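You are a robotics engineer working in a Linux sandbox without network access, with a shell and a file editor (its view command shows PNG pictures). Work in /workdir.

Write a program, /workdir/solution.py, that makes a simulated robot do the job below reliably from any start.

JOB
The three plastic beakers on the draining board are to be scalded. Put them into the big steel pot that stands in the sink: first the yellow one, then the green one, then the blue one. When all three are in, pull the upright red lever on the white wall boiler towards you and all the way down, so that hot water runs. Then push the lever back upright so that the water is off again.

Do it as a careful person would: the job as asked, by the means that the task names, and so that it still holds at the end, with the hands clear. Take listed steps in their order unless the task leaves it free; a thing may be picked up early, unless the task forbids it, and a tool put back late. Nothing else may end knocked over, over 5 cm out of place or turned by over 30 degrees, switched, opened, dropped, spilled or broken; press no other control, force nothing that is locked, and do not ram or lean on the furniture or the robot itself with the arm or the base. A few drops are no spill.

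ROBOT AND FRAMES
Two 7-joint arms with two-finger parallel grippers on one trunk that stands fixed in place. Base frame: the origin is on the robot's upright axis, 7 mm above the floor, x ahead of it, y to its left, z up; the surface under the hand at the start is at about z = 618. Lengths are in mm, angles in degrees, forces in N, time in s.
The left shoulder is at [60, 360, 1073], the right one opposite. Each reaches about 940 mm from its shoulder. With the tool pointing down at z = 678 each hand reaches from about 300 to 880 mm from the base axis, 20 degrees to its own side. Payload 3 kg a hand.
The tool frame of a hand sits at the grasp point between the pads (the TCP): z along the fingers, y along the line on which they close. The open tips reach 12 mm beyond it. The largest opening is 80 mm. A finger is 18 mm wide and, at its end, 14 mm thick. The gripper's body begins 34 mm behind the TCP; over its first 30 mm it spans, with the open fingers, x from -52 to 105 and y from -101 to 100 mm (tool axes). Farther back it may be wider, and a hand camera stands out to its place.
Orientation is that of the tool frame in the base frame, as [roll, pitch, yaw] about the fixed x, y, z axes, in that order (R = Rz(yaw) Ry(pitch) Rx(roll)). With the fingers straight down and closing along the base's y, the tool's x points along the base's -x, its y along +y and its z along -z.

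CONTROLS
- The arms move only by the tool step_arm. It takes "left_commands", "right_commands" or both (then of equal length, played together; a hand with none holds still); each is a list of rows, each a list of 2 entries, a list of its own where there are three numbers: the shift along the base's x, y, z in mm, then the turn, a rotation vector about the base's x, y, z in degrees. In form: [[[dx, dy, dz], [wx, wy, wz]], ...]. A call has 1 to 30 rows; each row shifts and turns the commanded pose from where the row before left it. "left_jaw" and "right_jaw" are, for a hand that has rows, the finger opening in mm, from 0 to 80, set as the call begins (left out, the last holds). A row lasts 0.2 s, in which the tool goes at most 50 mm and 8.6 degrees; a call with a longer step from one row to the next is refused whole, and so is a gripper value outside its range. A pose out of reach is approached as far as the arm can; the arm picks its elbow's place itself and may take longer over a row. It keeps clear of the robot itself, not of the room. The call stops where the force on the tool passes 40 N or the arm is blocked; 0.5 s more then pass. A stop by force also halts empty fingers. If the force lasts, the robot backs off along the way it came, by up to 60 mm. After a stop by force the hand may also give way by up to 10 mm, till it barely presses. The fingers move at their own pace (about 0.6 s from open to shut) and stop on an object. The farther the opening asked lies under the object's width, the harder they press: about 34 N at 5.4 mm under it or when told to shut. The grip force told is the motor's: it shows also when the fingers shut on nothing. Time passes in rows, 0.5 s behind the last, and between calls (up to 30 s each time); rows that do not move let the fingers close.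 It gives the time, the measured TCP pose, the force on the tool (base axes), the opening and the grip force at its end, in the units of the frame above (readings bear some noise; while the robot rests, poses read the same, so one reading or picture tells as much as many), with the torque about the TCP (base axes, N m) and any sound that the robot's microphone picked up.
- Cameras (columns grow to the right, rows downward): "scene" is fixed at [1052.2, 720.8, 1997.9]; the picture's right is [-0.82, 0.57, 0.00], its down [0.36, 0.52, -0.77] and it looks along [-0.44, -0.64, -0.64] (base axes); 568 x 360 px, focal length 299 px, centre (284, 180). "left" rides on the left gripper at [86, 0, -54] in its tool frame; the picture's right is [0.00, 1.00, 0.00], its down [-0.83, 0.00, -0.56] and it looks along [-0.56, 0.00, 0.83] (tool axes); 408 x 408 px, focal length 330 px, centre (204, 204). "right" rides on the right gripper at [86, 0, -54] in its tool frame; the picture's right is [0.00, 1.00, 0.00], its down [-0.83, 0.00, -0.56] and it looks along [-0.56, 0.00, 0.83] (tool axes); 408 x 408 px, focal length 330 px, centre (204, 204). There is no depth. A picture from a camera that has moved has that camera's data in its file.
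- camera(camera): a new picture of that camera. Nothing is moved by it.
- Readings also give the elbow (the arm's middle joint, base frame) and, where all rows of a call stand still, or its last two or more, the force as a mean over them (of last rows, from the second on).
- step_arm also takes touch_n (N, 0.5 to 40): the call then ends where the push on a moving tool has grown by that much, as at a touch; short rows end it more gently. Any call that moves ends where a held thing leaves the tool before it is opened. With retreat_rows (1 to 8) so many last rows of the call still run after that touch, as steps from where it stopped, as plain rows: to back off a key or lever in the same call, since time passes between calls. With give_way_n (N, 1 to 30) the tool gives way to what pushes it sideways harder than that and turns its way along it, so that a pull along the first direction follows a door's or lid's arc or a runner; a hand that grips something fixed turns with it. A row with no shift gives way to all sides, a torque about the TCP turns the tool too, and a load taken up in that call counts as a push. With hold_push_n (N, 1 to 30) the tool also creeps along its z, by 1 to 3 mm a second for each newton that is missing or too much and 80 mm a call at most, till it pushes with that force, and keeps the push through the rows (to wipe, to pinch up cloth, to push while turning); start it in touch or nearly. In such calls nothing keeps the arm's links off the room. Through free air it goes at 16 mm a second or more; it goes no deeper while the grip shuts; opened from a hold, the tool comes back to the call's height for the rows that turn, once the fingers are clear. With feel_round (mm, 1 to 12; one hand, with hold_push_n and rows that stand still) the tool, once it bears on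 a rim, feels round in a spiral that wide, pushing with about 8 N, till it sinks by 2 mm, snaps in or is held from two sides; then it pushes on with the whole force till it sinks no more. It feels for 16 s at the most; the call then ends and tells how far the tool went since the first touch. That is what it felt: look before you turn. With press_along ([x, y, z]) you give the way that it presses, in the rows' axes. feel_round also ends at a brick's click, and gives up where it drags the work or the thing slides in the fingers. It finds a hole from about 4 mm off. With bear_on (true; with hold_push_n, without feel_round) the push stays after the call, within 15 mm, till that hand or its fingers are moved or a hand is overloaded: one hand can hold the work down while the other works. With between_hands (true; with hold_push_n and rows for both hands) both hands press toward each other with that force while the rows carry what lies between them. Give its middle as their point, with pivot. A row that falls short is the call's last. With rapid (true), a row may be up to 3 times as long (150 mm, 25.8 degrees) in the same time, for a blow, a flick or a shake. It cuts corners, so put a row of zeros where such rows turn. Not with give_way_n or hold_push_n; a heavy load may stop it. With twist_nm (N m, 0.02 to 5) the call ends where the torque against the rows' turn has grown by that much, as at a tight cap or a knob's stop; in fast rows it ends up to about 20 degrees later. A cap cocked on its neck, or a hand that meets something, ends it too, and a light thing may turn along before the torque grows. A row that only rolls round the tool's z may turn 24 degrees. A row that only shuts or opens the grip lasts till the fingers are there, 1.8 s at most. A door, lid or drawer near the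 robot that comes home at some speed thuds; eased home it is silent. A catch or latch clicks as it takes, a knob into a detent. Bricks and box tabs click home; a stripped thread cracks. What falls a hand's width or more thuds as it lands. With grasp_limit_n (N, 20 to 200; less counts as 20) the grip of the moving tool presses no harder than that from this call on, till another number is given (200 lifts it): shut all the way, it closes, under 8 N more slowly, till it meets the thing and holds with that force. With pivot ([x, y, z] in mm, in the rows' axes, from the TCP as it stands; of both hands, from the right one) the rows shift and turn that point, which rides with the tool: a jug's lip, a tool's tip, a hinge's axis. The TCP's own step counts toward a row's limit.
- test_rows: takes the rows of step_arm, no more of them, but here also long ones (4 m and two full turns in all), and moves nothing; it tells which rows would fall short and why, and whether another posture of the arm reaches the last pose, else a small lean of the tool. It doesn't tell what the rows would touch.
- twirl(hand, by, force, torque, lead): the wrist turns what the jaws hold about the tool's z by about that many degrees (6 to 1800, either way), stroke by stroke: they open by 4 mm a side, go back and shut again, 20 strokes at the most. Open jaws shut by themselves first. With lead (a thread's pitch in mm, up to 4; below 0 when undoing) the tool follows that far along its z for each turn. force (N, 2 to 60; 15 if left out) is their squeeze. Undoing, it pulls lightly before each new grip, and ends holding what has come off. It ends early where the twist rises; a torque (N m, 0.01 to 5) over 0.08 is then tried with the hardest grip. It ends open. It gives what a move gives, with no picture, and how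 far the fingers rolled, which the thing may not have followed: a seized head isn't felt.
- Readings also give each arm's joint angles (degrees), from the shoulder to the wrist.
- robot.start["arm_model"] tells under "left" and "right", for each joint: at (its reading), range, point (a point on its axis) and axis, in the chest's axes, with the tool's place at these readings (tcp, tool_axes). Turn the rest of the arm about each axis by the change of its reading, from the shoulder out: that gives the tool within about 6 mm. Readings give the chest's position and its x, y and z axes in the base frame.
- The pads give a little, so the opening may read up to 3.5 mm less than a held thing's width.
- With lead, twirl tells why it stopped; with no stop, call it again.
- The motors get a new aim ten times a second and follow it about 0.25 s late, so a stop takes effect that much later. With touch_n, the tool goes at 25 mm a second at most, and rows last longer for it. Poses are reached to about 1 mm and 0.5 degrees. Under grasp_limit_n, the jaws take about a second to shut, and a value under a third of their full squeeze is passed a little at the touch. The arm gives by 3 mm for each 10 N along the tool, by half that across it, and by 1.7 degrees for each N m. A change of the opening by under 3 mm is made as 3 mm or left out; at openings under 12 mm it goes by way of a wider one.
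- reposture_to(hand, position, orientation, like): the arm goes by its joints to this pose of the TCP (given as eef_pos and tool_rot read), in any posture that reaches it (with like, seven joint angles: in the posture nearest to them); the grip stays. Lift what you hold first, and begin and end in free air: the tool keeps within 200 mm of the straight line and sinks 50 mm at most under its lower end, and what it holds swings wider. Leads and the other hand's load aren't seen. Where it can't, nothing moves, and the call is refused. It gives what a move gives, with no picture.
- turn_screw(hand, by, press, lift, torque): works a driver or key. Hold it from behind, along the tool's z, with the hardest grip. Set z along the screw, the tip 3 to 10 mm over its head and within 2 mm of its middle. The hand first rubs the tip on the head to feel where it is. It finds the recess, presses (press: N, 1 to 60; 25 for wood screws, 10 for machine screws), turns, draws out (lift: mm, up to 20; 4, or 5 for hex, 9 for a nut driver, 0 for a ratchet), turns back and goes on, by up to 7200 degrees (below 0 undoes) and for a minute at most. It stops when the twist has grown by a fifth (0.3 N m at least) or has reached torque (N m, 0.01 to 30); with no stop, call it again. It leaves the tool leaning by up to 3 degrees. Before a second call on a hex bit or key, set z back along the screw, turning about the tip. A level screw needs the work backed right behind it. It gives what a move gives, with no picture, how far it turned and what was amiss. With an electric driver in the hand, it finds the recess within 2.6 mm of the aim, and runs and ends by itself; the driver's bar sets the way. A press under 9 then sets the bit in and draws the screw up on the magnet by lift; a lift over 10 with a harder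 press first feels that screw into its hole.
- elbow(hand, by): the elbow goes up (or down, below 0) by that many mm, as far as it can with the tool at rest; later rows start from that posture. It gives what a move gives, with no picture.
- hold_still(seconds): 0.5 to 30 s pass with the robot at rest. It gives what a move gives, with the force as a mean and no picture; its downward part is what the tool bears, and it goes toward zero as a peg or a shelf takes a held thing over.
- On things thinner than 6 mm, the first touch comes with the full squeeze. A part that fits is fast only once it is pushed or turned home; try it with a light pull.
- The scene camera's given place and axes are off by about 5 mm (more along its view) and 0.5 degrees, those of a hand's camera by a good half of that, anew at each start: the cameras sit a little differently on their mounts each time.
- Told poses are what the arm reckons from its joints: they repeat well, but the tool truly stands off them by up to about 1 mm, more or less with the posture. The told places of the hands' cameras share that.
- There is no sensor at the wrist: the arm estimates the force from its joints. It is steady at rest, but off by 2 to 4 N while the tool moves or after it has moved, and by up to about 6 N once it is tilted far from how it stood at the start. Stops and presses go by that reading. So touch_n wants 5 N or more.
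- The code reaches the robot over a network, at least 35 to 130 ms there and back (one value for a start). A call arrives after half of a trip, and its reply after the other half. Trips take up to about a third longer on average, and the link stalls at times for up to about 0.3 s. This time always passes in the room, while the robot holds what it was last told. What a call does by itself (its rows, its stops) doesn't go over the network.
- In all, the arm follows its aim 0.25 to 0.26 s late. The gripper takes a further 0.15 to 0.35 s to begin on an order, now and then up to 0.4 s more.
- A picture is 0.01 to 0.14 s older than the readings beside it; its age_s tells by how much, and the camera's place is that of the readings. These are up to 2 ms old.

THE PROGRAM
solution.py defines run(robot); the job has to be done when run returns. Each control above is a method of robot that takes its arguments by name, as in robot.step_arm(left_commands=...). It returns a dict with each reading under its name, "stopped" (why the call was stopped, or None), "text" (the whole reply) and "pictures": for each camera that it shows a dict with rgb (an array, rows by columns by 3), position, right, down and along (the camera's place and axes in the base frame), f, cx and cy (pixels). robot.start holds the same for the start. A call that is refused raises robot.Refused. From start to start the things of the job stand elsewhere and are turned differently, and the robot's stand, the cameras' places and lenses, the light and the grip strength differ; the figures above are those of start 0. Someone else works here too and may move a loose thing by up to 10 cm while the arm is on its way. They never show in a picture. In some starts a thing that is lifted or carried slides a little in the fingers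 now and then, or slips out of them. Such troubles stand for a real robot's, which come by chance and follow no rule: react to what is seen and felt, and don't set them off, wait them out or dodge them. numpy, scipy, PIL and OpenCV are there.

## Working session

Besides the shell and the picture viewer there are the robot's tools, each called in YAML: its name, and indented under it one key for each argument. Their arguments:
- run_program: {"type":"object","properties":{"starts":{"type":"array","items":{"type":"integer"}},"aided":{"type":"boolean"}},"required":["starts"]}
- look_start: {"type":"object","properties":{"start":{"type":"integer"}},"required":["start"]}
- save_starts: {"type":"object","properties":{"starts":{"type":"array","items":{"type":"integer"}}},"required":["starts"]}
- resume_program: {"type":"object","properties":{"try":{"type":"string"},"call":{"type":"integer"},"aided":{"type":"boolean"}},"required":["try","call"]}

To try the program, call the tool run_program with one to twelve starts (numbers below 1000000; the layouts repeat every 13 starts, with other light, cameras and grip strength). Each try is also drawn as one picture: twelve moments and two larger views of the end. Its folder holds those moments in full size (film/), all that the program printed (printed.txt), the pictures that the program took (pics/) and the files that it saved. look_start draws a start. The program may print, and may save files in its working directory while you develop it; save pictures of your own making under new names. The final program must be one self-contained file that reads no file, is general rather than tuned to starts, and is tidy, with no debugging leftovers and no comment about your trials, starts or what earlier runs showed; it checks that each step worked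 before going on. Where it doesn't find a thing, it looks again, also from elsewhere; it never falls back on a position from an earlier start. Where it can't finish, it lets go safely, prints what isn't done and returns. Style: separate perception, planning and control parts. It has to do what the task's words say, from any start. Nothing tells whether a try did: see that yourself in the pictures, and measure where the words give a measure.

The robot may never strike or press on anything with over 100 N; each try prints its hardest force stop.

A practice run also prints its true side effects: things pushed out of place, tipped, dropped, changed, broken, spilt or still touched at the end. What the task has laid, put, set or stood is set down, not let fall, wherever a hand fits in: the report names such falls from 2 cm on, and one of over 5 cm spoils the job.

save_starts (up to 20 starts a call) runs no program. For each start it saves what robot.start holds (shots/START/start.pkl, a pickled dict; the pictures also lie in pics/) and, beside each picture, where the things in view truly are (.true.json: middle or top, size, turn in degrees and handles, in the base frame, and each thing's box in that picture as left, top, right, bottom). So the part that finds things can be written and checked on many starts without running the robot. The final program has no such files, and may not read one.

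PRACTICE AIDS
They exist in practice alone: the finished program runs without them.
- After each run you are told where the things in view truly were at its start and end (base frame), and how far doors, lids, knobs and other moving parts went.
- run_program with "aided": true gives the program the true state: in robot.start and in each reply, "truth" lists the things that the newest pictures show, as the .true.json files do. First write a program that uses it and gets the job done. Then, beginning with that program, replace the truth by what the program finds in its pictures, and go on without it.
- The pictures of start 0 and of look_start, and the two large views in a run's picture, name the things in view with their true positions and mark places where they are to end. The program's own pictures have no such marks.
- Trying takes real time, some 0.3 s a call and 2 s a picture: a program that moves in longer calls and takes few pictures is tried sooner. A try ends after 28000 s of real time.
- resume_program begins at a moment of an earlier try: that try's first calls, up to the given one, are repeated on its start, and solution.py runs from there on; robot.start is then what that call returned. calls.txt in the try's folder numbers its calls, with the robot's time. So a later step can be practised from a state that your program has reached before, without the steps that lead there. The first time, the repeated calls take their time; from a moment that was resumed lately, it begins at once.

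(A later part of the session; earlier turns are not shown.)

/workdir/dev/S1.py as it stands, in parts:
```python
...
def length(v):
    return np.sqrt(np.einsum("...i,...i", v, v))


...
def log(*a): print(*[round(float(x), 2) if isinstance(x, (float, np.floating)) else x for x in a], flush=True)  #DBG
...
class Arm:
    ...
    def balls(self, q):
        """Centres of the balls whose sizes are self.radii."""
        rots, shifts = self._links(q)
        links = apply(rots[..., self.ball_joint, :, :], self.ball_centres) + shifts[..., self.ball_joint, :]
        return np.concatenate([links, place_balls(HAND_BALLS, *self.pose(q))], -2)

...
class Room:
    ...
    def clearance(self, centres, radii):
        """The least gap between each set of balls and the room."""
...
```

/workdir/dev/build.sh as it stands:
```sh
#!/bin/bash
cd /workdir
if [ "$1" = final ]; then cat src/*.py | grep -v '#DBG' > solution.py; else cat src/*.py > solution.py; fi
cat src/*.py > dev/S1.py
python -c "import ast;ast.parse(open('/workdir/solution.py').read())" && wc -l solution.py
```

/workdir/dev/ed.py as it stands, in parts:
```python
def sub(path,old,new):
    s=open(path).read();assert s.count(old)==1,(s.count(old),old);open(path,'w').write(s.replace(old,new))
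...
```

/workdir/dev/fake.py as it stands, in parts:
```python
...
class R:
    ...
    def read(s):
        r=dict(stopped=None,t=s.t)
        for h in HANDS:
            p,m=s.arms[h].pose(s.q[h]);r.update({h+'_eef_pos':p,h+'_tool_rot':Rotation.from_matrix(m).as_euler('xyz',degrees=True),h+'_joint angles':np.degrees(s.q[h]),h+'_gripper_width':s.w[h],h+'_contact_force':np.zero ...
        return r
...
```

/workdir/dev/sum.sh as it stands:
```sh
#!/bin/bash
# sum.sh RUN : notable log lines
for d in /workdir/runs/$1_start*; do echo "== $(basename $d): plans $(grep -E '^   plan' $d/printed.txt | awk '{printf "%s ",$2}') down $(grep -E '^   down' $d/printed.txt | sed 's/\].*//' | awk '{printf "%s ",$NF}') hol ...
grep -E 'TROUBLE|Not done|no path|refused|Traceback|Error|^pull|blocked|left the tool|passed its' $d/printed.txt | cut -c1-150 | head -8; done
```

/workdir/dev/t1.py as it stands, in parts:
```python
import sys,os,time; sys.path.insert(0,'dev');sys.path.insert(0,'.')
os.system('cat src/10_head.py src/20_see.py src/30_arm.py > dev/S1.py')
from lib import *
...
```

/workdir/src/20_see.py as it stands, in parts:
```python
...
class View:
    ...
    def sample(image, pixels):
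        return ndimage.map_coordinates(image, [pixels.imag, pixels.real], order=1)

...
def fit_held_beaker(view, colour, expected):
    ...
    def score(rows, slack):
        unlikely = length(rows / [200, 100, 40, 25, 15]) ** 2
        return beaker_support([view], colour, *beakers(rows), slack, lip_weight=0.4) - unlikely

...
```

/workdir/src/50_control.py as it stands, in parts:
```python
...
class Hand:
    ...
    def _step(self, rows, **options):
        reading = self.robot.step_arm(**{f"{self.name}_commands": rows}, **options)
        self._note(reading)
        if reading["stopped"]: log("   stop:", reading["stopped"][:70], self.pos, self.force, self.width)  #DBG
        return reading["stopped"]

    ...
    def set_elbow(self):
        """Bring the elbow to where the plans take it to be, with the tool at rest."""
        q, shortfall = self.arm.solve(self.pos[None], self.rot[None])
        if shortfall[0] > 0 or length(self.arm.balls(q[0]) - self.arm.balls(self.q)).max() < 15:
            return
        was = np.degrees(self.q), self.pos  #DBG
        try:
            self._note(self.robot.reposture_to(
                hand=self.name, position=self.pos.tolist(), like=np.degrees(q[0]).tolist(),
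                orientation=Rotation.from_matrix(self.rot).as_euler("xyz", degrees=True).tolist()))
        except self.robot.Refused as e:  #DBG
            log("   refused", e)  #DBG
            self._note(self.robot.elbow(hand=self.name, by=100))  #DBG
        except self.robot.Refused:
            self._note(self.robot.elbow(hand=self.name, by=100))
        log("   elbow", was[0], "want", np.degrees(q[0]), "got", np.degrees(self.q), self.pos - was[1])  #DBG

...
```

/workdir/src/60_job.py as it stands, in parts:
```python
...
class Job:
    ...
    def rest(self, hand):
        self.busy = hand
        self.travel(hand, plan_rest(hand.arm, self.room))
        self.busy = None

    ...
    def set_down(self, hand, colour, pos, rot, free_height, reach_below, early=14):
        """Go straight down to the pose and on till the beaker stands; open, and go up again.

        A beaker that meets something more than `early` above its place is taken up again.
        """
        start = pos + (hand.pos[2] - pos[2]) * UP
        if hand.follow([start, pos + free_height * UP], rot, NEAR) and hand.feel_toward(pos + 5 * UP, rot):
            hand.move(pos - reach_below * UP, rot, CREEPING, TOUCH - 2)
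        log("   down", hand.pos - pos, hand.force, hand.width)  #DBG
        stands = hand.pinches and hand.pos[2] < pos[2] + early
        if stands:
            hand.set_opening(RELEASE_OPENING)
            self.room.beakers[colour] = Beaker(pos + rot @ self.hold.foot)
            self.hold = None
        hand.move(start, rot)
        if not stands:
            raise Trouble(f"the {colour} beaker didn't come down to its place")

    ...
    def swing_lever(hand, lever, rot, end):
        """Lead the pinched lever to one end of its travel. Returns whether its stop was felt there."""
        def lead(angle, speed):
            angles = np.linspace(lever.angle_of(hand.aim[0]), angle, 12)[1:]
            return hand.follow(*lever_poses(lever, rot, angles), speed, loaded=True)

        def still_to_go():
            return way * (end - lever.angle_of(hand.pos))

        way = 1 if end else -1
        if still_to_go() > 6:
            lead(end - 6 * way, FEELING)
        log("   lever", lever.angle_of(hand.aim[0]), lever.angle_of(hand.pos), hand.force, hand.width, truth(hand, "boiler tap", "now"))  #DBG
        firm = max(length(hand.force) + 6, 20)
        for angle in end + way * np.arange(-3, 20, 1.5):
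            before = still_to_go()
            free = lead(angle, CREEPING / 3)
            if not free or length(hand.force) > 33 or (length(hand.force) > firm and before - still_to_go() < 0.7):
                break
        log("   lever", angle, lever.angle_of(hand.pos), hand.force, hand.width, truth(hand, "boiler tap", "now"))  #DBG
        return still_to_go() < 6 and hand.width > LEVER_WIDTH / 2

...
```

```bash
cd /workdir && cat dev/s1.py; echo ------; cat dev/s2.py; echo -----; cat dev/ed.py; grep -h -A6 'held fit' runs/04[01]*/printed.txt | grep -E 'held fit|down' | head -80
```

```text
from h1 import *
import S1 as S
def cases():
  for st,L in ((9,[None,None,('green',1,12,15),('blue',1,0,-15)]),(10,None)):pass
def held(run):
    return [f for f in sorted(glob.glob(f'/workdir/runs/{run}/v*.pkl')) if pickle.load(open(f,'rb'))['opening']<12]
def draw(v,bs):
    im=cv2.resize(v.rgb.astype(np.uint8),None,fx=1.5,fy=1.5);im=(255*(im/255.)**0.7).astype(np.uint8)
    for b,col in zip(bs,((0,255,0),(255,0,0),(255,0,255))):
        if b is None: continue
        for z in v.project(cone_outline(v.position,b.foot[None],b.axis[None],BEAKER_HEIGHT,BEAKER_FOOT,BEAKER_RIM,30)[0][0]):cv2.circle(im,(int(z.real*1.5),int(z.imag*1.5)),1,col,-1)
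        n,s=across(b.axis,v.position-b.foot);a=np.linspace(0,6.28,60)[:,None]
        for z in v.project(b.mouth+(BEAKER_RIM-2)*(np.cos(a)*n+np.sin(a)*s)):cv2.circle(im,(int(z.real*1.5),int(z.imag*1.5)),1,col,-1)
    return im[::-1,::-1]
if __name__=='__main__':
  ims=[]
  for f,c,side,pitch,sw in ((held('038_start9')[-1],'blue',1,0,-15),(held('038_start10')[0],'yellow',1,12.9,-20)):
    v,d=V(f);pos,rot=d['tool'];h=pinch_hold(side,pitch);R=turn(np.array([0,sw,0.]))
    e=Beaker(pos+rot@h.foot,rot@h.axis);t=Beaker(pos+rot@R@(h.foot-8*h.axis),rot@R@h.axis)
    b=fit_held_beaker(v,c,e);b2=fit_held_beaker(v,c,t)
    print([round(float(beaker_support([v],c,x.foot[None],x.axis[None],.7)[0]),2) for x in (t,b,b2)],(b.foot-e.foot)@rot,(b2.foot-e.foot)@rot,(t.foot-e.foot)@rot)
    ims.append(draw(v,[t,b,b2]))
  Image.fromarray(np.hstack(ims)).save('/tmp/m.png')
------
from s1 import *
import time,io,contextlib
rng=np.random.default_rng(0);out=[]
fs=[f for r in sys.argv[1:] for f in held(r)]
for f in fs:
    v,d=V(f);pos,rot=d['tool']
    c=max(ORDER,key=lambda c:v.colour(c).sum());m=v.colour(c);side=1 if m[:,:204].sum()>m[:,204:].sum() else -1
    res=[]
    for pitch in (5,rng.uniform(-20,30)):
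        h=pinch_hold(side,pitch);e=Beaker(pos+rot@h.foot,rot@h.axis);o=io.StringIO();t0=time.time()
        with contextlib.redirect_stdout(o):b=fit_held_beaker(v,c,e)
        res.append((b,o.getvalue().strip()[9:],time.time()-t0))
    a,b=res[0][0],res[1][0]
    print(f[14:],c,res[0][1],None if a is None or b is None else round(length(a.foot-b.foot),1),round(res[0][2],1))
-----
def sub(path,old,new):
    s=open(path).read();assert s.count(old)==1,(s.count(old),old);open(path,'w').write(s.replace(old,new))
def between(path,a,b,new):
    s=open(path).read();assert s.count(a)==1,(s.count(a),a);i=s.index(a);j=s.index(b,i) if b else len(s);open(path,'w').write(s[:i]+new+s[j:])
   held fit [-1.1 -2.8  3.3  0.1  0.5] 0.92
   down [0.7 0.5 2.3] [ 1.8 -0.7  1.2] 3.3
   held fit [ 0.6 -0.1  1.4 -0.  -0.1] 0.73
   down [0.4 1.  1.3] [-0.2 -1.   2.3] 5.6
   held fit [ 0.7  0.9 -1.2 -0.5 -0.7] 0.7
   down [ 0.5  0.1 -0.9] [-1.1  0.1  1.2] 3.5
   held fit [-0.3 -0.8  2.5 -1.4 -0.5] 0.89
   down [ 1.5  0.1 -0.2] [-1.1 -1.6  1.1] 5.5
   held fit [ 0.4 -1.2  1.3  1.7 -0.1] 0.88
   down [ 0.4 -0.1  1.1] [ 0.1 -0.6  0.7] 5.6
   held fit [ 1.5  1.6 -1.3  1.4  0.8] 0.68
   down [ 0.7 -0.4 -1.1] [0.9 0.1 1.7] 4.8
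   held fit [-0.4 -0.9  2.1 -1.8  0.1] 0.86
   down [ 0.8  0.4 -1.8] [ 1.3 -1.4  0.6] 3.6
   held fit [ 2.1 -4.7  1.9 -1.8  0.5] 0.89
   down [-0.1  0.9  7. ] [ 0.1  1.9 -0.2] 5.7
   held fit [-1.2  1.2  2.5 -1.4 -0.3] 0.87
   down [0.3 0.4 0.8] [-0.2  0.7  0.7] 4.9
   held fit [-0.2 -0.1  1.3 -1.  -0. ] 0.9
   down [ 0.2 -0.5 -0.2] [-0.4  0.3 -1.4] 3.0
   held fit [-2.2  1.2  0.8 -0.5  0.9] 0.74
   down [ 0.6  0.3 -0.9] [ 2.  -0.5 -0.3] 2.7
   held fit [-0.1  2.3  1.9  2.   1.1] 0.75
   down [ 0.3  0.8 -3. ] [ 0.   0.6 -0.9] 5.5
   held fit [-0.3  2.3  1.3  0.3 -0. ] 0.73
   down [0.2 0.9 0.2] [ 0.3 -0.1  1.2] 3.0
   held fit [ 0.1  2.   0.4 -1.   0. ] 0.83
   down [ 0.9  0.4 -2.6] [-1.7  2.5  2. ] 4.8
   held fit [-0.9  1.6  2.5 -1.  -0. ] 0.86
   down [ 0.2  0.3 -1.8] [ 0.  -0.1  0.5] 4.1
   held fit [-1.1  1.6  1.5  0.   0.1] 0.9
   down [ 1.2  0.1 -0.4] [ 0.8 -0.6  1.6] 3.6
   held fit [-0.   2.8  2.1  1.1  0.3] 0.82
   down [ 0.4  0.  -1.7] [-0.6  0.2  2. ] 3.0
   held fit [ 0.1  0.4  1.3 -1.1 -1.1] 0.84
   down [-0.4  0.  -1. ] [ 0.9 -0.6  2. ] 5.1
   held fit [-0.9  0.7  2.1  0.   0.1] 0.83
   down [-0.1  0.4 -2. ] [ 0.3 -0.4  2.1] 5.1
   held fit [-0.5  2.2  1.  -0.2  0.1] 0.85
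   down [-0.1  0.5 -1.4] [-2.4 -2.3 -3.3] 3.0
   held fit [-0.6  1.9  2.3 -1.2 -0.6] 0.84
   down [ 1.  -0.1 -0.7] [-0.2 -0.3 -2.6] 4.1
   held fit [ 0.   1.2  1.4 -0.1 -0.8] 0.88
   down [ 0.4 -0.5 -0.8] [ 0.9 -1.7  0.5] 2.7
   held fit [ 0.   2.3  1.6 -2.6 -0.9] 0.77
   down [ 0.8 -0.1 -3.1] [ 0.3 -0.1  2. ] 5.4
   held fit [-0.5 -1.5  4.   0.3  0. ] 0.84
   down [0.5 1.2 2. ] [-0.4 -0.4  3.1] 2.7
   held fit [-0.3 -2.3  2.1  0.9  0.1] 0.83
   down [0.6 0.2 1.1] [1.5 0.4 2.4] 5.1
   held fit [ 1.6 -0.6 -2.1 -1.5 -1.1] 0.74
   down [0.1 0.4 0.9] [-1.6 -1.   1.7] 4.6
   held fit [ 1.1 -0.2  0.8  1.1 -0.6] 0.76
   down [ 0.6 -0.3  1.1] [1.  0.5 0.1] 3.2
   held fit [ 0.8  1.3 -0.5  0.   1.4] 0.81
   down [0.5 0.6 0.1] [0.9 2.  0.1] 4.0
   held fit [-1.2  0.2  3.4 -1.2 -0.3] 0.86
   down [0.3 0.8 2. ] [ 1.3  0.2 -1.3] 5.6
   held fit [-0.3 -0.5  1.1 -1.   0.3] 0.65
   down [-0.2 -0.3  0. ] [-0.4 -1.4  3.2] 5.3
   held fit [ 0.3  0.1  0.1 -0.1 -0.8] 0.87
   down [ 0.3  0.4 -0.2] [ 0.4 -2.   0.6] 4.3
   held fit [-1.5 -1.8  0.8  1.5  0.4] 0.86
   down [1.  0.5 2.6] [-0.2  0.4 -0.4] 2.9
   held fit [-0.8  1.6  1.3 -1.9 -0.1] 0.81
   down [ 0.9  0.7 -2.5] [-1.6 -0.1  3.5] 4.4
   held fit [-0.4 -0.9  2.6  0.4  0.7] 0.74
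   down [0.6 0.9 0.7] [-0.5 -0.4  0.1] 3.5
   held fit [-0.8 -1.   3.3  0.1  1. ] 0.88
   down [0.3 0.1 3.9] [-0.1 -0.5  1.3] 5.4
   held fit [ 1.4  1.3  2.3 -1.4  0.3] 0.84
   down [ 0.6  0.1 -0.6] [-0.7 -0.5 -0.4] 3.2
   held fit [-0.8 -1.2  1.9 -1.2  0.2] 0.92
   down [ 0.2 -0.1  1.9] [ 1.6 -0.5  0.2] 4.0
   held fit [-1.9  0.2  3.   1.3  0.1] 0.69
   down [0.5 0.2 0.1] [ 1.  -0.5  0.5] 4.0
   held fit [-0.  -0.6  1.1  1.6  0.1] 0.89
   down [ 0.6 -0.3 -1.2] [-1.1  1.5 -0.6] 5.0
   held fit [ 0.7  0.8  2.5 -0.3  0.7] 0.91
   down [0.1 0.7 0.3] [-1.3  1.4  1.6] 2.9
```

```bash
cd /workdir && python - <<'E'
import sys;sys.path.insert(0,'dev')
from ed import *
sub('src/50_control.py','''        """Bring the elbow to where the plans take it to be, with the tool at rest."""''','''        """Bring the arm into the posture that the plans take it to have, with the tool at rest."""''')
sub('src/50_control.py','length(self.arm.balls(q[0]) - self.arm.balls(self.q)).max() < 15:','np.abs(q[0] - self.q).max() < np.radians(5):')
sub('src/60_job.py','np.arange(-3, 20, 1.5)','np.arange(-3, 20, 1.0)')
sub('src/60_job.py','before - still_to_go() < 0.7','before - still_to_go() < 0.5')
sub('src/20_see.py','''        unlikely = length(rows / [200, 100, 40, 25, 15]) ** 2
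''','''        unlikely = length(rows / [200, 100, 40, 25, 15]) ** 2 + (np.minimum(rows[:, 1], 0) / 25) ** 2
''')
E
dev/build.sh; (python dev/fake.py 11 51 14 8 15 24 3 16 5 9 4 > /tmp/f1.txt &  python dev/fake.py 0 6 84 12 1 10 23 2 82 26 27 > /tmp/f2.txt; wait); cat /tmp/f1.txt /tmp/f2.txt | cut -c1-250
```

```text
1894 solution.py
11 332s cpu 20 ['0.4', '0.4', '0.2'] [] 23 (21, '', 148, [-72, 33, 10, 140, 25, -1, -98])
51 327s cpu 19 ['0.4', '0.3', '0.1'] [] 20 (17, '', 148, [-63, 40, 0, 121, 1, 14, -75])
14 362s cpu 22 ['0.5', '0.2', '0.1'] [] 24 (18, '', 239, [-27, 38, -5, 128, -13, 3, 11])
8 317s cpu 19 ['0.4', '0.2', '0.1'] [] 19 (22, '', 195, [-58, 40, -8, 124, -26, 11, 58])
15 318s cpu 18 ['0.5', '0.2', '0.1'] [] 20 (23, '', 195, [-52, 51, -1, 102, -2, 16, 30])
24 365s cpu 19 ['0.4', '0.2', '0.1'] [] 27 (11, '', 55, [-8, 65, -3, 72, -18, 35, 48])
3 437s cpu 21 ['0.5', '0.3', '0.2'] [] 33 (30, '', 204, [24, 70, 0, 59, -6, 46, 87])
16 361s cpu 18 ['0.5', '0.4', '0.1'] [] 23 (19, '', 52, [-4, 74, -2, 53, -12, 48, 34])
5 357s cpu 18 ['0.4', '0.3', '0.1'] [] 26 (19, '', 53, [-4, 69, -2, 62, -13, 44, 49])
9 379s cpu 18 ['0.4', '0.3', '0.1'] [] 28 (17, '', 162, [3, 67, -2, 67, -15, 41, 45])
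4 366s cpu 18 ['0.4', '0.2', '0.1'] [] 30 (20, '', 243, [2, 61, -2, 81, -9, 30, 68])
0 355s cpu 19 ['0.5', '0.3', '0.1'] [] 24 (31, '', 52, [1, 72, -1, 58, -6, 47, 0])
6 403s cpu 20 ['0.5', '0.2', '0.1'] [] 29 (15, '', 67, [18, 64, -2, 73, -15, 38, 93])
84 360s cpu 19 ['1.0', '0.5', '0.3'] [] 22 (11, '', 52, [1, 81, 4, 43, 19, 39, -72])
12 385s cpu 19 ['0.4', '0.3', '0.1'] [] 30 (21, '', 263, [5, 63, -1, 76, -4, 29, 39])
1 375s cpu 19 ['0.5', '0.4', '0.1'] [] 23 (13, '', 161, [14, 74, -2, 53, -11, 44, 24])
10 357s cpu 18 ['0.7', '0.4', '0.2'] [] 21 (14, '', 51, [2, 77, 0, 51, -4, 38, -22])
23 384s cpu 25 ['0.9', '0.4', '0.2'] ['pull 0 0.24 [  0.   0. -57.]', 'MISS right [3.5] [[ 9.1 49.1 -7.3 23.4 -0.1 15.7  5.7]]', 'MISS right [3.2] [[10.6 40.7 -8.1 39.  -0.4  8.6  5.8]]', 'MISS right [3.6] [[10.4 41.7 -8.1 37.3 -0.3  9.3  5.7]]'] 23 
2 374s cpu 22 ['1.8', '1.0', '0.5'] ['MISS right [3.1] [[13.6 43.9 -8.3 26.  -1.3 28.5  7.1]]', 'MISS right [4.4] [[13.9 43.1 -8.8 27.6 -0.9 27.7  7. ]]', 'MISS right [3.] [[14.4 41.6 -9.4 30.5 -0.6 26.4  6.9]]', 'MISS right [4.7] [[13.9 44.  -9.3 26
82 353s cpu 34 ['12.2', '5.1', '1.2'] ['pull 32 1.69 [  0.   0. -57.]'] 19 (2, '', 167, [9, 86, 3, 34, 20, 39, -42])
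26 319s cpu 18 ['1.0', '0.6', '0.3'] [] 15 (11, '', 51, [-6, 78, 3, 49, 1, 36, -41])
27 357s cpu 22 ['0.7', '0.5', '0.2'] ['pull 28 1.99 [  0.   0. -57.]'] 20 (12, '', 166, [2, 75, 1, 50, -8, 61, -187])
```

```bash
cd /workdir && sed -i 's/np.abs(q\[0\] - self.q).max() < np.radians(5)/np.abs(q[0] - self.q).max() < np.radians(8)/' src/50_control.py && python - <<'E'
import sys;sys.path.insert(0,'dev')
from ed import *
sub('src/50_control.py','''        if reading["stopped"]: log(''','''        if "leant" in reading.get("text", ""): log("   LEANT", [l for l in reading["text"].split("\\n") if "leant" in l], np.degrees(self.q))  #DBG
        if reading["stopped"]: log(''')
sub('src/60_job.py','''hand.force, hand.width)  #DBG
        stands''','''hand.force, hand.width, np.degrees(hand.q), self.room.clearance(hand.arm.balls(hand.q)[:15], hand.arm.radii[:15]))  #DBG
        stands''')
E
sed -i "s/TROUBLE|/TROUBLE|LEANT|/" dev/sum.sh; dev/build.sh; python dev/fake.py 8 | cut -c1-200
```

```text
1895 solution.py
8 316s cpu 17 ['0.4', '0.2', '0.1'] [] 18 (22, '', 193, [-58, 40, -8, 124, -26, 11, 58])
```

run_program:
  starts: [913934,214926,143707,655210,72419,834566,457093,310842]

```text
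start 913934: the program ran to its end; ended at 321 s after 162 calls; force stops 0; side effects: none; picture: runs/044_start913934/film.png
truly, at the start (base frame, mm): beaker middle [283.0, -548.0, 953.0], turned -40.0 degrees; stock pot top [303.0, -832.0, 642.0], turned -40.0 degrees; beaker middle [348.0, -440.0, 953.0], turned -40.0 degrees; beaker middle [679.0, -149.0, 953.0], turned -157.0 degrees; boiler tap middle [340.0, -758.0, 1495.0], turned to 0.0 degrees (shut 0.0, open 60.0); wiper paper roll middle [762.0, -358.0, 1005.0], turned -40.0 degrees; torn paper towel middle [527.0, -309.0, 910.0], its own corners [[345.0, -361.0, 911.0], [503.0, -498.0, 905.0], [706.0, -259.0, 931.0], [550.0, -121.0, 905.0]], 100% lying open; carton flap middle [860.0, -554.0, 1084.0], turned to 10.0 degrees (shut 0.0, open 170.0); carton flap middle [899.0, -501.0, 1093.0], turned to 28.0 degrees (shut 0.0, open 170.0); carton flap middle [807.0, -625.0, 1087.0], turned to 6.0 degrees (shut 0.0, open 170.0); carton flap middle [764.0, -671.0, 1092.0], turned to 16.0 degrees (shut 0.0, open 170.0); paper scrap middle [419.0, -497.0, 916.0], its own corners [[458.0, -557.0, 918.0], [481.0, -517.0, 922.0], [375.0, -447.0, 914.0], [375.0, -483.0, 903.0]], 48% lying open
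truly, at the end (base frame, mm): beaker middle [272.0, -871.0, 694.0], turned 95.0 degrees; stock pot top [303.0, -832.0, 642.0], turned -40.0 degrees; beaker middle [358.0, -845.0, 692.0], turned 166.0 degrees; beaker middle [273.0, -779.0, 691.0], turned 128.0 degrees; boiler tap middle [340.0, -758.0, 1495.0], turned to 0.0 degrees (shut 0.0, open 60.0); paper scrap middle [427.0, -507.0, 914.0], its own corners [[444.0, -571.0, 918.0], [479.0, -499.0, 921.0], [402.0, -450.0, 920.0], [391.0, -478.0, 903.0]], 30% lying open; boiler power key middle [361.0, -859.0, 1465.0], slid to -0.0 (shut 0.0, open 2.0); pot sink mixer spout middle [469.0, -902.0, 1278.0], turned to -18.0 degrees (shut -80.0, open 80.0)
truly, parts that move: boiler tap turns from 0 (shut) to 60 (open) degrees: 0 at the start, 0 to 60 on the way, 0 at the end; carton flap turns from 0 (shut) to 170 (open) degrees: 10 at the start, 10 to 10 on the way, 10 at the end; carton flap turns from 0 (shut) to 170 (open) degrees: 28 at the start, 28 to 28 on the way, 28 at the end; carton flap turns from 0 (shut) to 170 (open) degrees: 6 at the start, 6 to 6 on the way, 6 at the end; carton flap turns from 0 (shut) to 170 (open) degrees: 16 at the start, 16 to 16 on the way, 16 at the end; boiler power key slides from 0 (shut) to 2 (open) mm: -0 at the start, -0 to -0 on the way, -0 at the end; pot sink mixer spout turns from -80 (shut) to 80 (open) degrees: -18 at the start, -18 to -18 on the way, -18 at the end; pot sink hot tap turns from 0 (shut) to 120 (open) degrees: 0 at the start, 0 to 0 on the way, 0 at the end

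start 214926: the program ran to its end; ended at 377 s after 182 calls; force stops 1, the hardest at 40 N; side effects: none; picture: runs/044_start214926/film.png
truly, at the start (base frame, mm): beaker middle [689.0, -147.0, 937.0], turned 5.0 degrees; stock pot top [904.0, -334.0, 626.0], turned 5.0 degrees; beaker middle [659.0, -24.0, 937.0], turned 4.0 degrees; beaker middle [723.0, 421.0, 937.0], turned -5.0 degrees; boiler tap middle [879.0, -256.0, 1478.0], turned to 0.0 degrees (shut 0.0, open 60.0)
truly, at the end (base frame, mm): beaker middle [923.0, -334.0, 677.0], turned -19.0 degrees; beaker middle [854.0, -384.0, 677.0], turned 8.0 degrees; beaker middle [858.0, -280.0, 674.0], turned -66.0 degrees; boiler tap middle [879.0, -256.0, 1478.0], turned to 0.0 degrees (shut 0.0, open 60.0)
truly, parts that move: boiler tap turns from 0 (shut) to 60 (open) degrees: 0 at the start, 0 to 60 on the way, 0 at the end; pot sink mixer spout turns from -80 (shut) to 80 (open) degrees: -18 at the start, -18 to -18 on the way, -18 at the end; pot sink cold tap turns from 0 (shut) to 120 (open) degrees: 0 at the start, 0 to 0 on the way, 0 at the end; carton flap turns from 0 (shut) to 170 (open) degrees: 4 at the start, 4 to 12 on the way, 12 at the end; carton flap turns from 0 (shut) to 170 (open) degrees: 12 at the start, 12 to 12 on the way, 12 at the end; carton flap turns from 0 (shut) to 170 (open) degrees: 16 at the start, 16 to 16 on the way, 16 at the end; carton flap turns from 0 (shut) to 170 (open) degrees: 6 at the start, 6 to 6 on the way, 6 at the end; carton flap turns from 0 (shut) to 170 (open) degrees: 10 at the start, 10 to 10 on the way, 10 at the end

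start 143707: the program ran to its end; ended at 338 s after 175 calls; force stops 0; side effects: none; picture: runs/044_start143707/film.png
truly, at the start (base frame, mm): beaker middle [620.0, -210.0, 944.0], turned -3.0 degrees; stock pot top [808.0, -425.0, 633.0], turned -3.0 degrees; beaker middle [608.0, -84.0, 944.0], turned -4.0 degrees; beaker middle [712.0, 333.0, 944.0], turned 169.0 degrees; boiler tap middle [793.0, -343.0, 1486.0], turned to 0.0 degrees (shut 0.0, open 60.0)
truly, at the end (base frame, mm): beaker middle [817.0, -469.0, 685.0], turned -88.0 degrees; stock pot top [808.0, -425.0, 633.0], turned -3.0 degrees; beaker middle [751.0, -408.0, 682.0], turned -30.0 degrees; beaker middle [827.0, -364.0, 681.0], turned 94.0 degrees; boiler tap middle [793.0, -343.0, 1486.0], turned to 0.0 degrees (shut 0.0, open 60.0)
truly, parts that move: boiler tap turns from 0 (shut) to 60 (open) degrees: 0 at the start, 0 to 60 on the way, 0 at the end; pot sink hot tap turns from 0 (shut) to 120 (open) degrees: 0 at the start, 0 to 0 on the way, 0 at the end; pot sink cold tap turns from 0 (shut) to 120 (open) degrees: 0 at the start, 0 to 0 on the way, 0 at the end; carton flap turns from 0 (shut) to 170 (open) degrees: 4 at the start, 4 to 6 on the way, 6 at the end; carton flap turns from 0 (shut) to 170 (open) degrees: 6 at the start, 6 to 6 on the way, 6 at the end; carton flap turns from 0 (shut) to 170 (open) degrees: 10 at the start, 10 to 10 on the way, 10 at the end; boiler power key slides from 0 (shut) to 2 (open) mm: -0 at the start, -0 to -0 on the way, -0 at the end; pot sink mixer spout turns from -80 (shut) to 80 (open) degrees: -18 at the start, -18 to -18 on the way, -18 at the end

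start 655210: the program ran to its end; ended at 334 s after 171 calls; force stops 0; side effects: none; picture: runs/044_start655210/film.png
truly, at the start (base frame, mm): beaker middle [639.0, -151.0, 942.0], turned 5.0 degrees; stock pot top [855.0, -338.0, 632.0], turned 5.0 degrees; beaker middle [609.0, -28.0, 943.0], turned 4.0 degrees; beaker middle [673.0, 417.0, 942.0], turned -5.0 degrees; boiler tap middle [829.0, -260.0, 1484.0], turned to 0.0 degrees (shut 0.0, open 60.0); wiper paper roll middle [845.0, 322.0, 995.0], turned 5.0 degrees; torn paper towel middle [644.0, 190.0, 899.0], its own corners [[552.0, 26.0, 900.0], [761.0, 40.0, 894.0], [736.0, 352.0, 920.0], [528.0, 340.0, 895.0]], 100% lying open
truly, at the end (base frame, mm): beaker middle [903.0, -366.0, 683.0], turned -45.0 degrees; stock pot top [855.0, -338.0, 632.0], turned 5.0 degrees; beaker middle [816.0, -370.0, 683.0], turned -7.0 degrees; beaker middle [873.0, -282.0, 680.0], turned -86.0 degrees; boiler tap middle [829.0, -260.0, 1484.0], turned to 0.0 degrees (shut 0.0, open 60.0)
truly, parts that move: boiler tap turns from 0 (shut) to 60 (open) degrees: 0 at the start, 0 to 60 on the way, 0 at the end; pot sink hot tap turns from 0 (shut) to 120 (open) degrees: 0 at the start, 0 to 0 on the way, 0 at the end; pot sink mixer spout turns from -80 (shut) to 80 (open) degrees: -18 at the start, -18 to -18 on the way, -18 at the end; pot sink cold tap turns from 0 (shut) to 120 (open) degrees: 0 at the start, 0 to 0 on the way, 0 at the end; carton flap turns from 0 (shut) to 170 (open) degrees: 4 at the start, 4 to 12 on the way, 12 at the end; carton flap turns from 0 (shut) to 170 (open) degrees: 12 at the start, 12 to 12 on the way, 12 at the end; carton flap turns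 from 0 (shut) to 170 (open) degrees: 16 at the start, 16 to 16 on the way, 16 at the end; carton flap turns from 0 (shut) to 170 (open) degrees: 6 at the start, 6 to 6 on the way, 6 at the end

start 72419: the program ran to its end; ended at 367 s after 179 calls; force stops 0; side effects: none; picture: runs/044_start72419/film.png
truly, at the start (base frame, mm): beaker middle [611.0, -118.0, 950.0], turned -3.0 degrees; stock pot top [798.0, -333.0, 639.0], turned -3.0 degrees; beaker middle [598.0, 8.0, 950.0], turned -4.0 degrees; beaker middle [673.0, 438.0, 950.0], turned 79.0 degrees; boiler tap middle [783.0, -251.0, 1492.0], turned to 0.0 degrees (shut 0.0, open 60.0); boiler power key middle [860.0, -319.0, 1462.0], slid to -0.0 (shut 0.0, open 2.0); pot sink mixer spout middle [973.0, -289.0, 1275.0], turned to -18.0 degrees (shut -80.0, open 80.0); wiper paper roll middle [879.0, 322.0, 1002.0], turned -3.0 degrees; torn paper towel middle [663.0, 219.0, 907.0], its own corners [[548.0, 69.0, 908.0], [757.0, 54.0, 902.0], [776.0, 367.0, 928.0], [568.0, 384.0, 902.0]], 100% lying open
truly, at the end (base frame, mm): beaker middle [821.0, -375.0, 691.0], turned -73.0 degrees; beaker middle [740.0, -335.0, 689.0], turned -23.0 degrees; beaker middle [834.0, -286.0, 688.0], turned 7.0 degrees; boiler tap middle [783.0, -251.0, 1492.0], turned to 0.0 degrees (shut 0.0, open 60.0)
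truly, parts that move: boiler tap turns from 0 (shut) to 60 (open) degrees: 0 at the start, 0 to 60 on the way, 0 at the end; boiler power key slides from 0 (shut) to 2 (open) mm: -0 at the start, -0 to -0 on the way, -0 at the end; pot sink mixer spout turns from -80 (shut) to 80 (open) degrees: -18 at the start, -18 to -18 on the way, -18 at the end; pot sink hot tap turns from 0 (shut) to 120 (open) degrees: 0 at the start, 0 to 0 on the way, 0 at the end; pot sink cold tap turns from 0 (shut) to 120 (open) degrees: 0 at the start, 0 to 0 on the way, 0 at the end; boiler stop valve turns from 0 (shut) to 90 (open) degrees: 90 at the start, 90 to 90 on the way, 90 at the end

start 834566: the program ran to its end; ended at 345 s after 178 calls; force stops 0; side effects: none; picture: runs/044_start834566/film.png
truly, at the start (base frame, mm): beaker middle [620.0, -210.0, 942.0], turned -3.0 degrees; stock pot top [808.0, -425.0, 631.0], turned -3.0 degrees; beaker middle [608.0, -84.0, 942.0], turned -4.0 degrees; beaker middle [712.0, 333.0, 942.0], turned 169.0 degrees; boiler tap middle [793.0, -343.0, 1484.0], turned to 0.0 degrees (shut 0.0, open 60.0); pot sink mixer spout middle [982.0, -381.0, 1266.0], turned to -18.0 degrees (shut -80.0, open 80.0)
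truly, at the end (base frame, mm): beaker middle [798.0, -480.0, 683.0], turned -115.0 degrees; beaker middle [760.0, -397.0, 680.0], turned -37.0 degrees; beaker middle [859.0, -416.0, 681.0], turned 105.0 degrees; boiler tap middle [793.0, -343.0, 1484.0], turned to 0.0 degrees (shut 0.0, open 60.0)
truly, parts that move: boiler tap turns from 0 (shut) to 60 (open) degrees: 0 at the start, 0 to 60 on the way, 0 at the end; pot sink mixer spout turns from -80 (shut) to 80 (open) degrees: -18 at the start, -18 to -18 on the way, -18 at the end; pot sink hot tap turns from 0 (shut) to 120 (open) degrees: 0 at the start, 0 to 0 on the way, 0 at the end; pot sink cold tap turns from 0 (shut) to 120 (open) degrees: 0 at the start, 0 to 0 on the way, 0 at the end; carton flap turns from 0 (shut) to 170 (open) degrees: 6 at the start, 6 to 6 on the way, 6 at the end; carton flap turns from 0 (shut) to 170 (open) degrees: 10 at the start, 10 to 10 on the way, 10 at the end; carton flap turns from 0 (shut) to 170 (open) degrees: 6 at the start, 6 to 6 on the way, 6 at the end; boiler power key slides from 0 (shut) to 2 (open) mm: -0 at the start, -0 to -0 on the way, -0 at the end

start 457093: the program ran to its end; ended at 314 s after 151 calls; force stops 0; side effects: none; picture: runs/044_start457093/film.png
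truly, at the start (base frame, mm): beaker middle [587.0, 421.0, 948.0], turned 44.0 degrees; stock pot top [872.0, 414.0, 637.0], turned 44.0 degrees; beaker middle [486.0, 496.0, 948.0], turned 44.0 degrees; beaker middle [193.0, 809.0, 948.0], turned -28.0 degrees; boiler tap middle [802.0, 458.0, 1489.0], turned to 0.0 degrees (shut 0.0, open 60.0); boiler power key middle [904.0, 469.0, 1460.0], slid to -0.0 (shut 0.0, open 2.0); pot sink mixer spout middle [958.0, 572.0, 1272.0], turned to -18.0 degrees (shut -80.0, open 80.0); paper scrap middle [550.0, 561.0, 910.0], its own corners [[614.0, 594.0, 912.0], [576.0, 621.0, 917.0], [496.0, 523.0, 909.0], [531.0, 519.0, 898.0]], 48% lying open
truly, at the end (base frame, mm): beaker middle [925.0, 417.0, 689.0], turned 8.0 degrees; beaker middle [847.0, 460.0, 685.0], turned -4.0 degrees; beaker middle [858.0, 363.0, 688.0], turned -76.0 degrees; boiler tap middle [802.0, 458.0, 1489.0], turned to 0.0 degrees (shut 0.0, open 60.0); paper scrap middle [564.0, 569.0, 908.0], its own corners [[625.0, 572.0, 905.0], [571.0, 625.0, 918.0], [505.0, 574.0, 915.0], [530.0, 534.0, 898.0]], 29% lying open
truly, parts that move: boiler tap turns from 0 (shut) to 60 (open) degrees: 0 at the start, 0 to 60 on the way, 0 at the end; boiler power key slides from 0 (shut) to 2 (open) mm: -0 at the start, -0 to -0 on the way, -0 at the end; pot sink mixer spout turns from -80 (shut) to 80 (open) degrees: -18 at the start, -18 to -18 on the way, -18 at the end; pot sink hot tap turns from 0 (shut) to 120 (open) degrees: 0 at the start, 0 to 0 on the way, 0 at the end; carton flap turns from 0 (shut) to 170 (open) degrees: 4 at the start, 4 to 4 on the way, 4 at the end; pot sink cold tap turns from 0 (shut) to 120 (open) degrees: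 0 at the start, 0 to 0 on the way, 0 at the end; carton flap turns from 0 (shut) to 170 (open) degrees: 12 at the start, 12 to 12 on the way, 12 at the end; carton flap turns from 0 (shut) to 170 (open) degrees: 16 at the start, 16 to 16 on the way, 16 at the end

start 310842: the program ran to its end; ended at 359 s after 180 calls; force stops 0; side effects: none; picture: runs/044_start310842/film.png
truly, at the start (base frame, mm): beaker middle [577.0, -96.0, 945.0], turned 2.0 degrees; stock pot top [783.0, -292.0, 634.0], turned 2.0 degrees; beaker middle [552.0, 29.0, 945.0], turned 2.0 degrees; beaker middle [527.0, 470.0, 945.0], turned 163.0 degrees; boiler tap middle [761.0, -212.0, 1487.0], turned to 0.0 degrees (shut 0.0, open 60.0); boiler power key middle [844.0, -272.0, 1457.0], slid to -0.0 (shut 0.0, open 2.0); wiper paper roll middle [803.0, 368.0, 997.0], turned 2.0 degrees; pot sink mixer spout middle [953.0, -232.0, 1270.0], turned to -18.0 degrees (shut -80.0, open 80.0); torn paper towel middle [597.0, 245.0, 902.0], its own corners [[497.0, 85.0, 903.0], [706.0, 90.0, 896.0], [695.0, 403.0, 923.0], [487.0, 401.0, 897.0]], 100% lying open
truly, at the end (base frame, mm): beaker middle [724.0, -296.0, 684.0], turned 5.0 degrees; beaker middle [783.0, -230.0, 682.0], turned -33.0 degrees; beaker middle [806.0, -332.0, 686.0], turned 89.0 degrees; boiler tap middle [761.0, -212.0, 1487.0], turned to 0.0 degrees (shut 0.0, open 60.0)
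truly, parts that move: boiler tap turns from 0 (shut) to 60 (open) degrees: 0 at the start, 0 to 60 on the way, 0 at the end; boiler power key slides from 0 (shut) to 2 (open) mm: -0 at the start, -0 to -0 on the way, -0 at the end; pot sink mixer spout turns from -80 (shut) to 80 (open) degrees: -18 at the start, -18 to -18 on the way, -18 at the end; pot sink hot tap turns from 0 (shut) to 120 (open) degrees: 0 at the start, 0 to 0 on the way, 0 at the end; pot sink cold tap turns from 0 (shut) to 120 (open) degrees: 0 at the start, 0 to 0 on the way, 0 at the end; carton flap turns from 0 (shut) to 170 (open) degrees: 4 at the start, 4 to 4 on the way, 4 at the end; carton flap turns from 0 (shut) to 170 (open) degrees: 4 at the start, 4 to 4 on the way, 4 at the end; carton flap turns from 0 (shut) to 170 (open) degrees: 12 at the start, 12 to 12 on the way, 12 at the end
```

```bash
cd /workdir && dev/sum.sh 044; grep -hE '^   (down|lever)|limit' runs/044*/printed.txt | cut -c1-170
```

```text
== 044_start143707: plans 0.4 0.4 0.2  down 2.7 -2.6 0.8 -1.1  hold 1. 2.3 0.9 -0.5  paper 0 0.82 0.8 0.23  shifts 
== 044_start214926: plans 0.9 0.6 0.2  down -0.6 0.2 0.7 -3.2  hold 1.8 1.6 -0.1 2.1  paper 0.05 0.78 0.79 0.15  shifts 
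pull 0 0.34 [  0.   0. -57.]
   stop: stopped in row 3 (right hand): the force on the tool passed its limit  [ 831.  -258.9 1483.9] [ 0.  -0.5  1.5] 18.2
== 044_start310842: plans 0.4 0.3 0.1  down -0.6 -1.4 0.5 2.1  hold 0.6 1.4 -1.2 -0.6  paper 0.08 0.89 0.83 0.2  shifts 
== 044_start457093: plans 0.9 0.5 0.3  down 1. -1.6 0.8  hold 0.4 -0.2 -0.9  paper 0.12 0.85 0.76 0.14  shifts 
== 044_start655210: plans 0.7 0.4 0.2  down 3.1 1.5 1.2 0.7  hold -1.3 -1.9 0.1 -1.6  paper 0 0.75 0.74 0.18  shifts 45 
== 044_start72419: plans 0.5 0.3 0.1  down 0. 0. 0.1 0.7  hold 3.2 -0. 0.1 -1.8  paper 0.33 0.86 0.79 0.15  shifts 
== 044_start834566: plans 0.5 0.2 0.1  down -0.1 -2. -1.6 -0.2  hold 1.5 1.4 2.3 1.1  paper 0.05 0.8 0.8 0.23  shifts 
== 044_start913934: plans 0.4 0.3 0.1  down 1.5 -1.1 -0.2  hold -1.6 0.2 -0.1  paper 0 0.83 0.81 0.2  shifts 
   down [ 0.4 -0.2  2.7] [-1.1  0.4 -0.8] 5.4 [ -2.8  69.6  -3.1  60.2 -10.   45.4  33.8] 29.7
   down [ 0.6  1.3 -2.6] [-1.4  0.5  2.5] 5.4 [  -3.7   66.5    0.8   63.2    2.1   61.3 -134.3] 39.37
   down [-0.1  0.1  0.8] [ 0.   1.1 -1.7] 4.4 [37.9 38.5  1.9 75.5  5.  64.8 17.3] 232.46
   down [ 0.7 -0.  -1.1] [-1.5  1.   5. ] 4.0 [ -6.2  70.8   3.1  59.1  12.3  44.4 -41.3] 49.99
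   lever 54.0 51.43 [10.5 -3.   7.3] 18.0 []
   lever 67.0 60.4 [15.5 -0.8 13.1] 17.8 []
   lever 6.0 9.16 [-7.4 -1.8 -1.2] 17.8 []
   lever -9.0 -2.25 [-19.9  -2.2  -4.6] 17.8 []
   down [ 0.9  0.4 -0.6] [-0.7 -0.5  1.4] 5.3 [  2.   80.6  -0.8  45.   14.9  36.7 -63.9] 15.06
   down [0.2 0.2 0.2] [0.2 0.  1. ] 4.6 [   3.8   76.3   -2.9   47.8   -7.2   54.9 -190.4] 15.58
   down [ 0.4 -0.5  0.7] [-0.8  1.3 -1.6] 5.3 [31.3 43.2  1.8 68.2  4.6 68.1 11.1] 233.78
   down [ 0.5  0.1 -3.2] [-0.2 -0.4  1.6] 2.6 [   3.    76.4   -0.4   47.9    6.7   53.8 -149.3] 29.67
   lever 54.0 48.77 [ 7.1 -2.  11.1] 17.8 []
   stop: stopped in row 3 (right hand): the force on the tool passed its limit  [ 831.  -258.9 1483.9] [ 0.  -0.5  1.5] 18.2
   lever 67.0 60.66 [ 0.  -0.5  1.5] 18.2 []
   lever 6.0 9.94 [-15.6  -2.7  -0.5] 17.8 []
   lever -6.0 -1.58 [-24.8  -3.1  -4.2] 17.8 []
   down [ 0.   0.5 -0.6] [-0.1  0.4  1. ] 3.1 [   8.4   63.7   -2.5   67.9    6.    64.9 -147.5] 50.26
   down [ 0.6  0.1 -1.4] [1.2 0.7 1.4] 3.7 [  4.6  64.7   2.5  69.7  11.4  42.8 -46.6] 53.98
   down [-0.5 -1.   0.5] [ 0.2 -0.2  2. ] 2.9 [ 40.8  20.1   1.7 104.7  -5.8  55.2   5.8] 232.13
   down [0.2 0.6 2.1] [0.5 0.5 1. ] 2.9 [  7.5  63.4  -2.6  72.9 -11.1  38.   33.8] 26.59
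   lever 54.0 49.67 [10.  -0.8  7.7] 17.8 []
   lever 68.0 60.47 [13.9  0.  17. ] 17.8 []
   lever 6.0 8.35 [-10.5  -4.8   2. ] 17.8 []
   lever -8.0 -0.81 [-20.4  -3.7  -3.8] 17.8 []
   down [0.3 0.2 1. ] [ 0.6 -0.6  0.6] 5.7 [ -6.6  80.6   6.6  44.    7.   37.3 -58.6] 14.27
   down [ 0.5 -0.5 -1.6] [-0.4  1.2  2.3] 4.6 [  -5.7   73.9    3.8   52.3  -13.8   49.  -177.2] 13.75
   down [1.7 0.2 0.8] [-0.2  1.4  2.6] 4.6 [  -5.    75.8    3.4   46.9    3.6   57.1 -147.5] 45.66
   lever 54.0 51.94 [10.2 -1.7  4.3] 17.9 []
   lever 66.0 60.71 [18.2  0.8 12.8] 17.9 []
   lever 6.0 10.68 [-5.4 -7.7 -2.2] 17.9 []
   lever -12.0 -2.2 [-17.4 -13.7  -1.7] 17.9 []
   down [ 0.5 -0.2  3.1] [-0.5  1.4  0.7] 3.7 [ 2.5 76.8 -3.7 49.1 -9.3 44.3 85. ] 15.75
   down [0.2 0.9 1.5] [ 1.4 -1.3  1.2] 4.1 [   6.8   72.8   -6.5   53.8   -1.8   55.8 -162.1] 23.43
   down [ 0.2 -0.   1.2] [ 0.5 -0.5 -1.5] 5.2 [33.9 33.9  1.6 83.4  5.  61.9  2.9] 235.08
   down [1.2 0.1 0.7] [ 0.8 -0.2 -1.2] 5.2 [   4.7   74.9   -2.9   50.6   12.9   51.6 -118.6] 33.37
   lever 54.0 50.44 [11.   6.1  7.2] 17.8 []
   lever 68.0 61.25 [15.1  5.7 15.1] 17.8 []
   lever 6.0 8.08 [-12.    4.4  -1.6] 17.8 []
   lever -6.0 -0.51 [-23.5   5.1  -7.3] 17.8 []
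   down [0.6 0.4 0. ] [-0.4  0.1  0.4] 5.3 [  3.4  67.2  -1.5  63.9 -10.8  44.4  26.4] 30.51
   down [-0.1  0.1  0. ] [0.5 0.4 1.2] 4.5 [   2.3   63.1    1.9   68.4    0.3   61.1 -145.2] 51.2
   down [ 0.3 -0.5  0.1] [0.5 3.1 0.9] 2.9 [32.8 27.2  1.7 92.8  4.1 59.6  2.2] 233.67
   down [-0.1  0.6  0.7] [-0.6  2.   0.4] 4.5 [  4.5  61.7  -0.2  75.1  15.7  38.3 -94.1] 40.53
   lever 54.0 50.67 [6.7 4.5 5.4] 17.9 []
   lever 69.0 60.59 [14.4  5.5 16.2] 17.9 []
   lever 6.0 8.75 [-14.    5.8  -3. ] 17.9 []
   lever -8.0 -1.38 [-22.7   3.6  -6.2] 17.9 []
   down [ 0.4  0.2 -0.1] [1.2 0.2 0.7] 5.4 [ -2.8  70.1  -3.6  59.2 -14.3  49.5  62.5] 25.71
   down [ 0.3  0.2 -2. ] [ 0.  -0.4 -0.4] 3.1 [  -5.4   68.2    2.2   60.6    6.7   59.4 -115.3] 51.59
   down [-0.  -0.  -1.6] [ 0.3 -0.7  0.5] 4.8 [38.  38.9  1.8 75.   4.4 64.9 17.6] 232.35
   down [-0.2  0.5 -0.2] [ 0.1 -1.3  0. ] 5.4 [ -3.6  66.7   0.8  68.    3.8  35.2 -51.7] 25.43
   lever 54.0 51.24 [7.1 1.3 5.6] 18.0 []
   lever 68.0 60.97 [15.7  0.4 14.9] 18.0 []
   lever 6.0 8.89 [-8.7  1.3  0.8] 18.0 []
   lever -10.0 -1.72 [-22.5   1.6  -3.7] 18.0 []
   down [ 0.4 -0.1  1.5] [-0.8  0.4  0.8] 2.8 [-67.5  38.8  -0.4 121.8 -58.1  12.   72.5] 21.3
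   down [ 0.2 -0.8 -1.1] [-0.1  0.7  1.6] 2.8 [ -55.9   36.6    0.6  126.6   42.7   12.3 -119.7] 19.28
   down [ 0.7 -0.6 -0.2] [0.8 1.2 2.3] 4.4 [ -38.7   36.7  -19.5  125.2   26.6   35.1 -163.9] 19.54
   lever 54.0 51.17 [ 5.7 -8.6  8.8] 18.0 []
   lever 64.0 59.35 [  6.3 -11.5  16.8] 17.8 []
   lever 6.0 10.67 [-9.8  4.7  0.2] 18.0 []
   lever -11.0 -3.1 [-16.4  12.8   0.6] 17.8 []
```

```bash
cd /workdir && dev/build.sh final && grep -nE 'DBG|log\(|keep\(|truth|pickle|open\(|start [0-9]|trial|print' solution.py; awk 'length>120{print FILENAME": "FNR": "length}' solution.py; python - <<'E'
import ast,re,collections
src=open('/workdir/solution.py').read();t=ast.parse(src)
words=collections.Counter(re.findall(r'[A-Za-z_]\w*',src))
for n in ast.walk(t):
    if isinstance(n,(ast.FunctionDef,ast.ClassDef)) and words[n.name]<2:print('unused',n.name)
    if isinstance(n,ast.Name) and isinstance(n.ctx,ast.Store) and words[n.id]<2:print('unused name',n.id)
    if isinstance(n,ast.Attribute) and isinstance(n.ctx,ast.Store) and words[n.attr]<2:print('unused attr',n.attr)
    if isinstance(n,ast.FunctionDef):
        st={x.id for x in ast.walk(n) if isinstance(x,ast.Name) and isinstance(x.ctx,ast.Store)}|{a.arg for a in n.args.args}
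        ld={x.id for x in ast.walk(n) if isinstance(x,ast.Name) and isinstance(x.ctx,ast.Load)}
        if st-ld-{'_','self'}:print(n.name,st-ld)
E
python -m pyflakes solution.py 2>&1 | head; sed -n 143,160p solution.py; tail -15 solution.py
```

```text
1852 solution.py
230:            light = np.log(self.rgb + 30)
583:    light = ndimage.gaussian_filter(np.log(view.rgb.min(2) + 30), 1.5)
1851:                print(f"Not done, as {error}:", "; ".join(name for name, _ in part[index:]))
python3.13: No module named pyflakes
    @property
    def middle(self):
        return self.foot + BEAKER_HEIGHT / 2 * self.axis

    @property
    def upright(self):
        return self.axis[2] > 0.9

# ======================================================================================
# Perception
# ======================================================================================

def ramp(x, zero, one):
    return np.clip((x - zero) / (one - zero), 0, 1)


def climb(score, start, spread, rounds=10, batch=160):
    """Maximise a score of many parameter rows near a start. Returns the best row and its score."""
            self.rest(self.busy)


def run(robot):
    job = Job(robot)
    steps = [("finding the sink and the pot", job.find_the_workplace)]
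    steps += [(f"putting the {colour} beaker into the pot", partial(job.put_into_pot, colour)) for colour in ORDER]
    steps += [("checking the pot", job.check_pot), ("turning the water on and off", job.run_the_water)]
    for part in (steps, [("drawing the hands back", job.finish)]):
        for index, (_, step) in enumerate(part):
            try:
                step()
            except (Trouble, robot.Refused) as error:
                print(f"Not done, as {error}:", "; ".join(name for name, _ in part[index:]))
                break
```

```bash
cd /workdir && for f in src/20_see.py src/30_arm.py src/40_plan.py src/50_control.py src/60_job.py; do sed -i '1i\\' $f; done; dev/build.sh final && grep -n -B3 '^# =====' solution.py | sed -n 1,60p | cut -c1-80; cp solution.py dev/final_a.py; python -c "
import random;random.seed();print(random.sample(range(1000,1000000),36))"
```

```text
1857 solution.py
13-from scipy import ndimage
14-from scipy.spatial.transform import Rotation, Slerp
15-
16:# ===========================================================================
17-# Dimensions
18:# ===========================================================================
--
53-                        for a in np.linspace(0, 3.6, 13)])
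54-
55-
56:# ===========================================================================
57-# Geometry
58:# ===========================================================================
--
149-        return self.axis[2] > 0.9
150-
151-
152:# ==========================================================================
153-# Perception
154:# ==========================================================================
--
669-
670-
671-
672:# ==========================================================================
673-# Planning: the arm and the room
674:# ==========================================================================
--
876-
877-
878-
879:# ==========================================================================
880-# Planning: grips, places and paths
881:# ==========================================================================
--
1227-
1228-
1229-
1230:# =========================================================================
1231-# Control
1232:# =========================================================================
--
1356-        return 0.8 < self.width < 11
1357-
1358-
1359:# =========================================================================
1360-# The job
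1361:# =========================================================================
[541426, 58872, 936398, 235203, 723074, 449270, 926490, 475413, 317201, 996599, 825067, 481694, 310691, 858342, 428880, 986130, 173371, 355817, 466810, 313242, 292647, 646992, 334114, 862576, 306558, 344496, 458349, 967772, 49981, 695751, 845159, 620678, 360787, 568440, 724786, 120559]
```

```bash
cd /workdir && for f in src/20_see.py src/30_arm.py src/40_plan.py; do sed -i '$d' $f; tail -1 $f; done; dev/build.sh final && python - <<'E'
s=open('/workdir/solution.py').read();print(s.count('\n\n\n\n'))
E
cp solution.py dev/final_a.py
```

```text
    return Lever(row[:3], guess.heading, row[3]) if support > 0.35 else None
        return np.minimum(gaps, self.clearance(place_balls(carried, *arm.pose(q)), carried[..., 3]))
    return paths[np.where(usable, costs, np.inf).argmin(), 1:], rots[1:]
1854 solution.py
0
```

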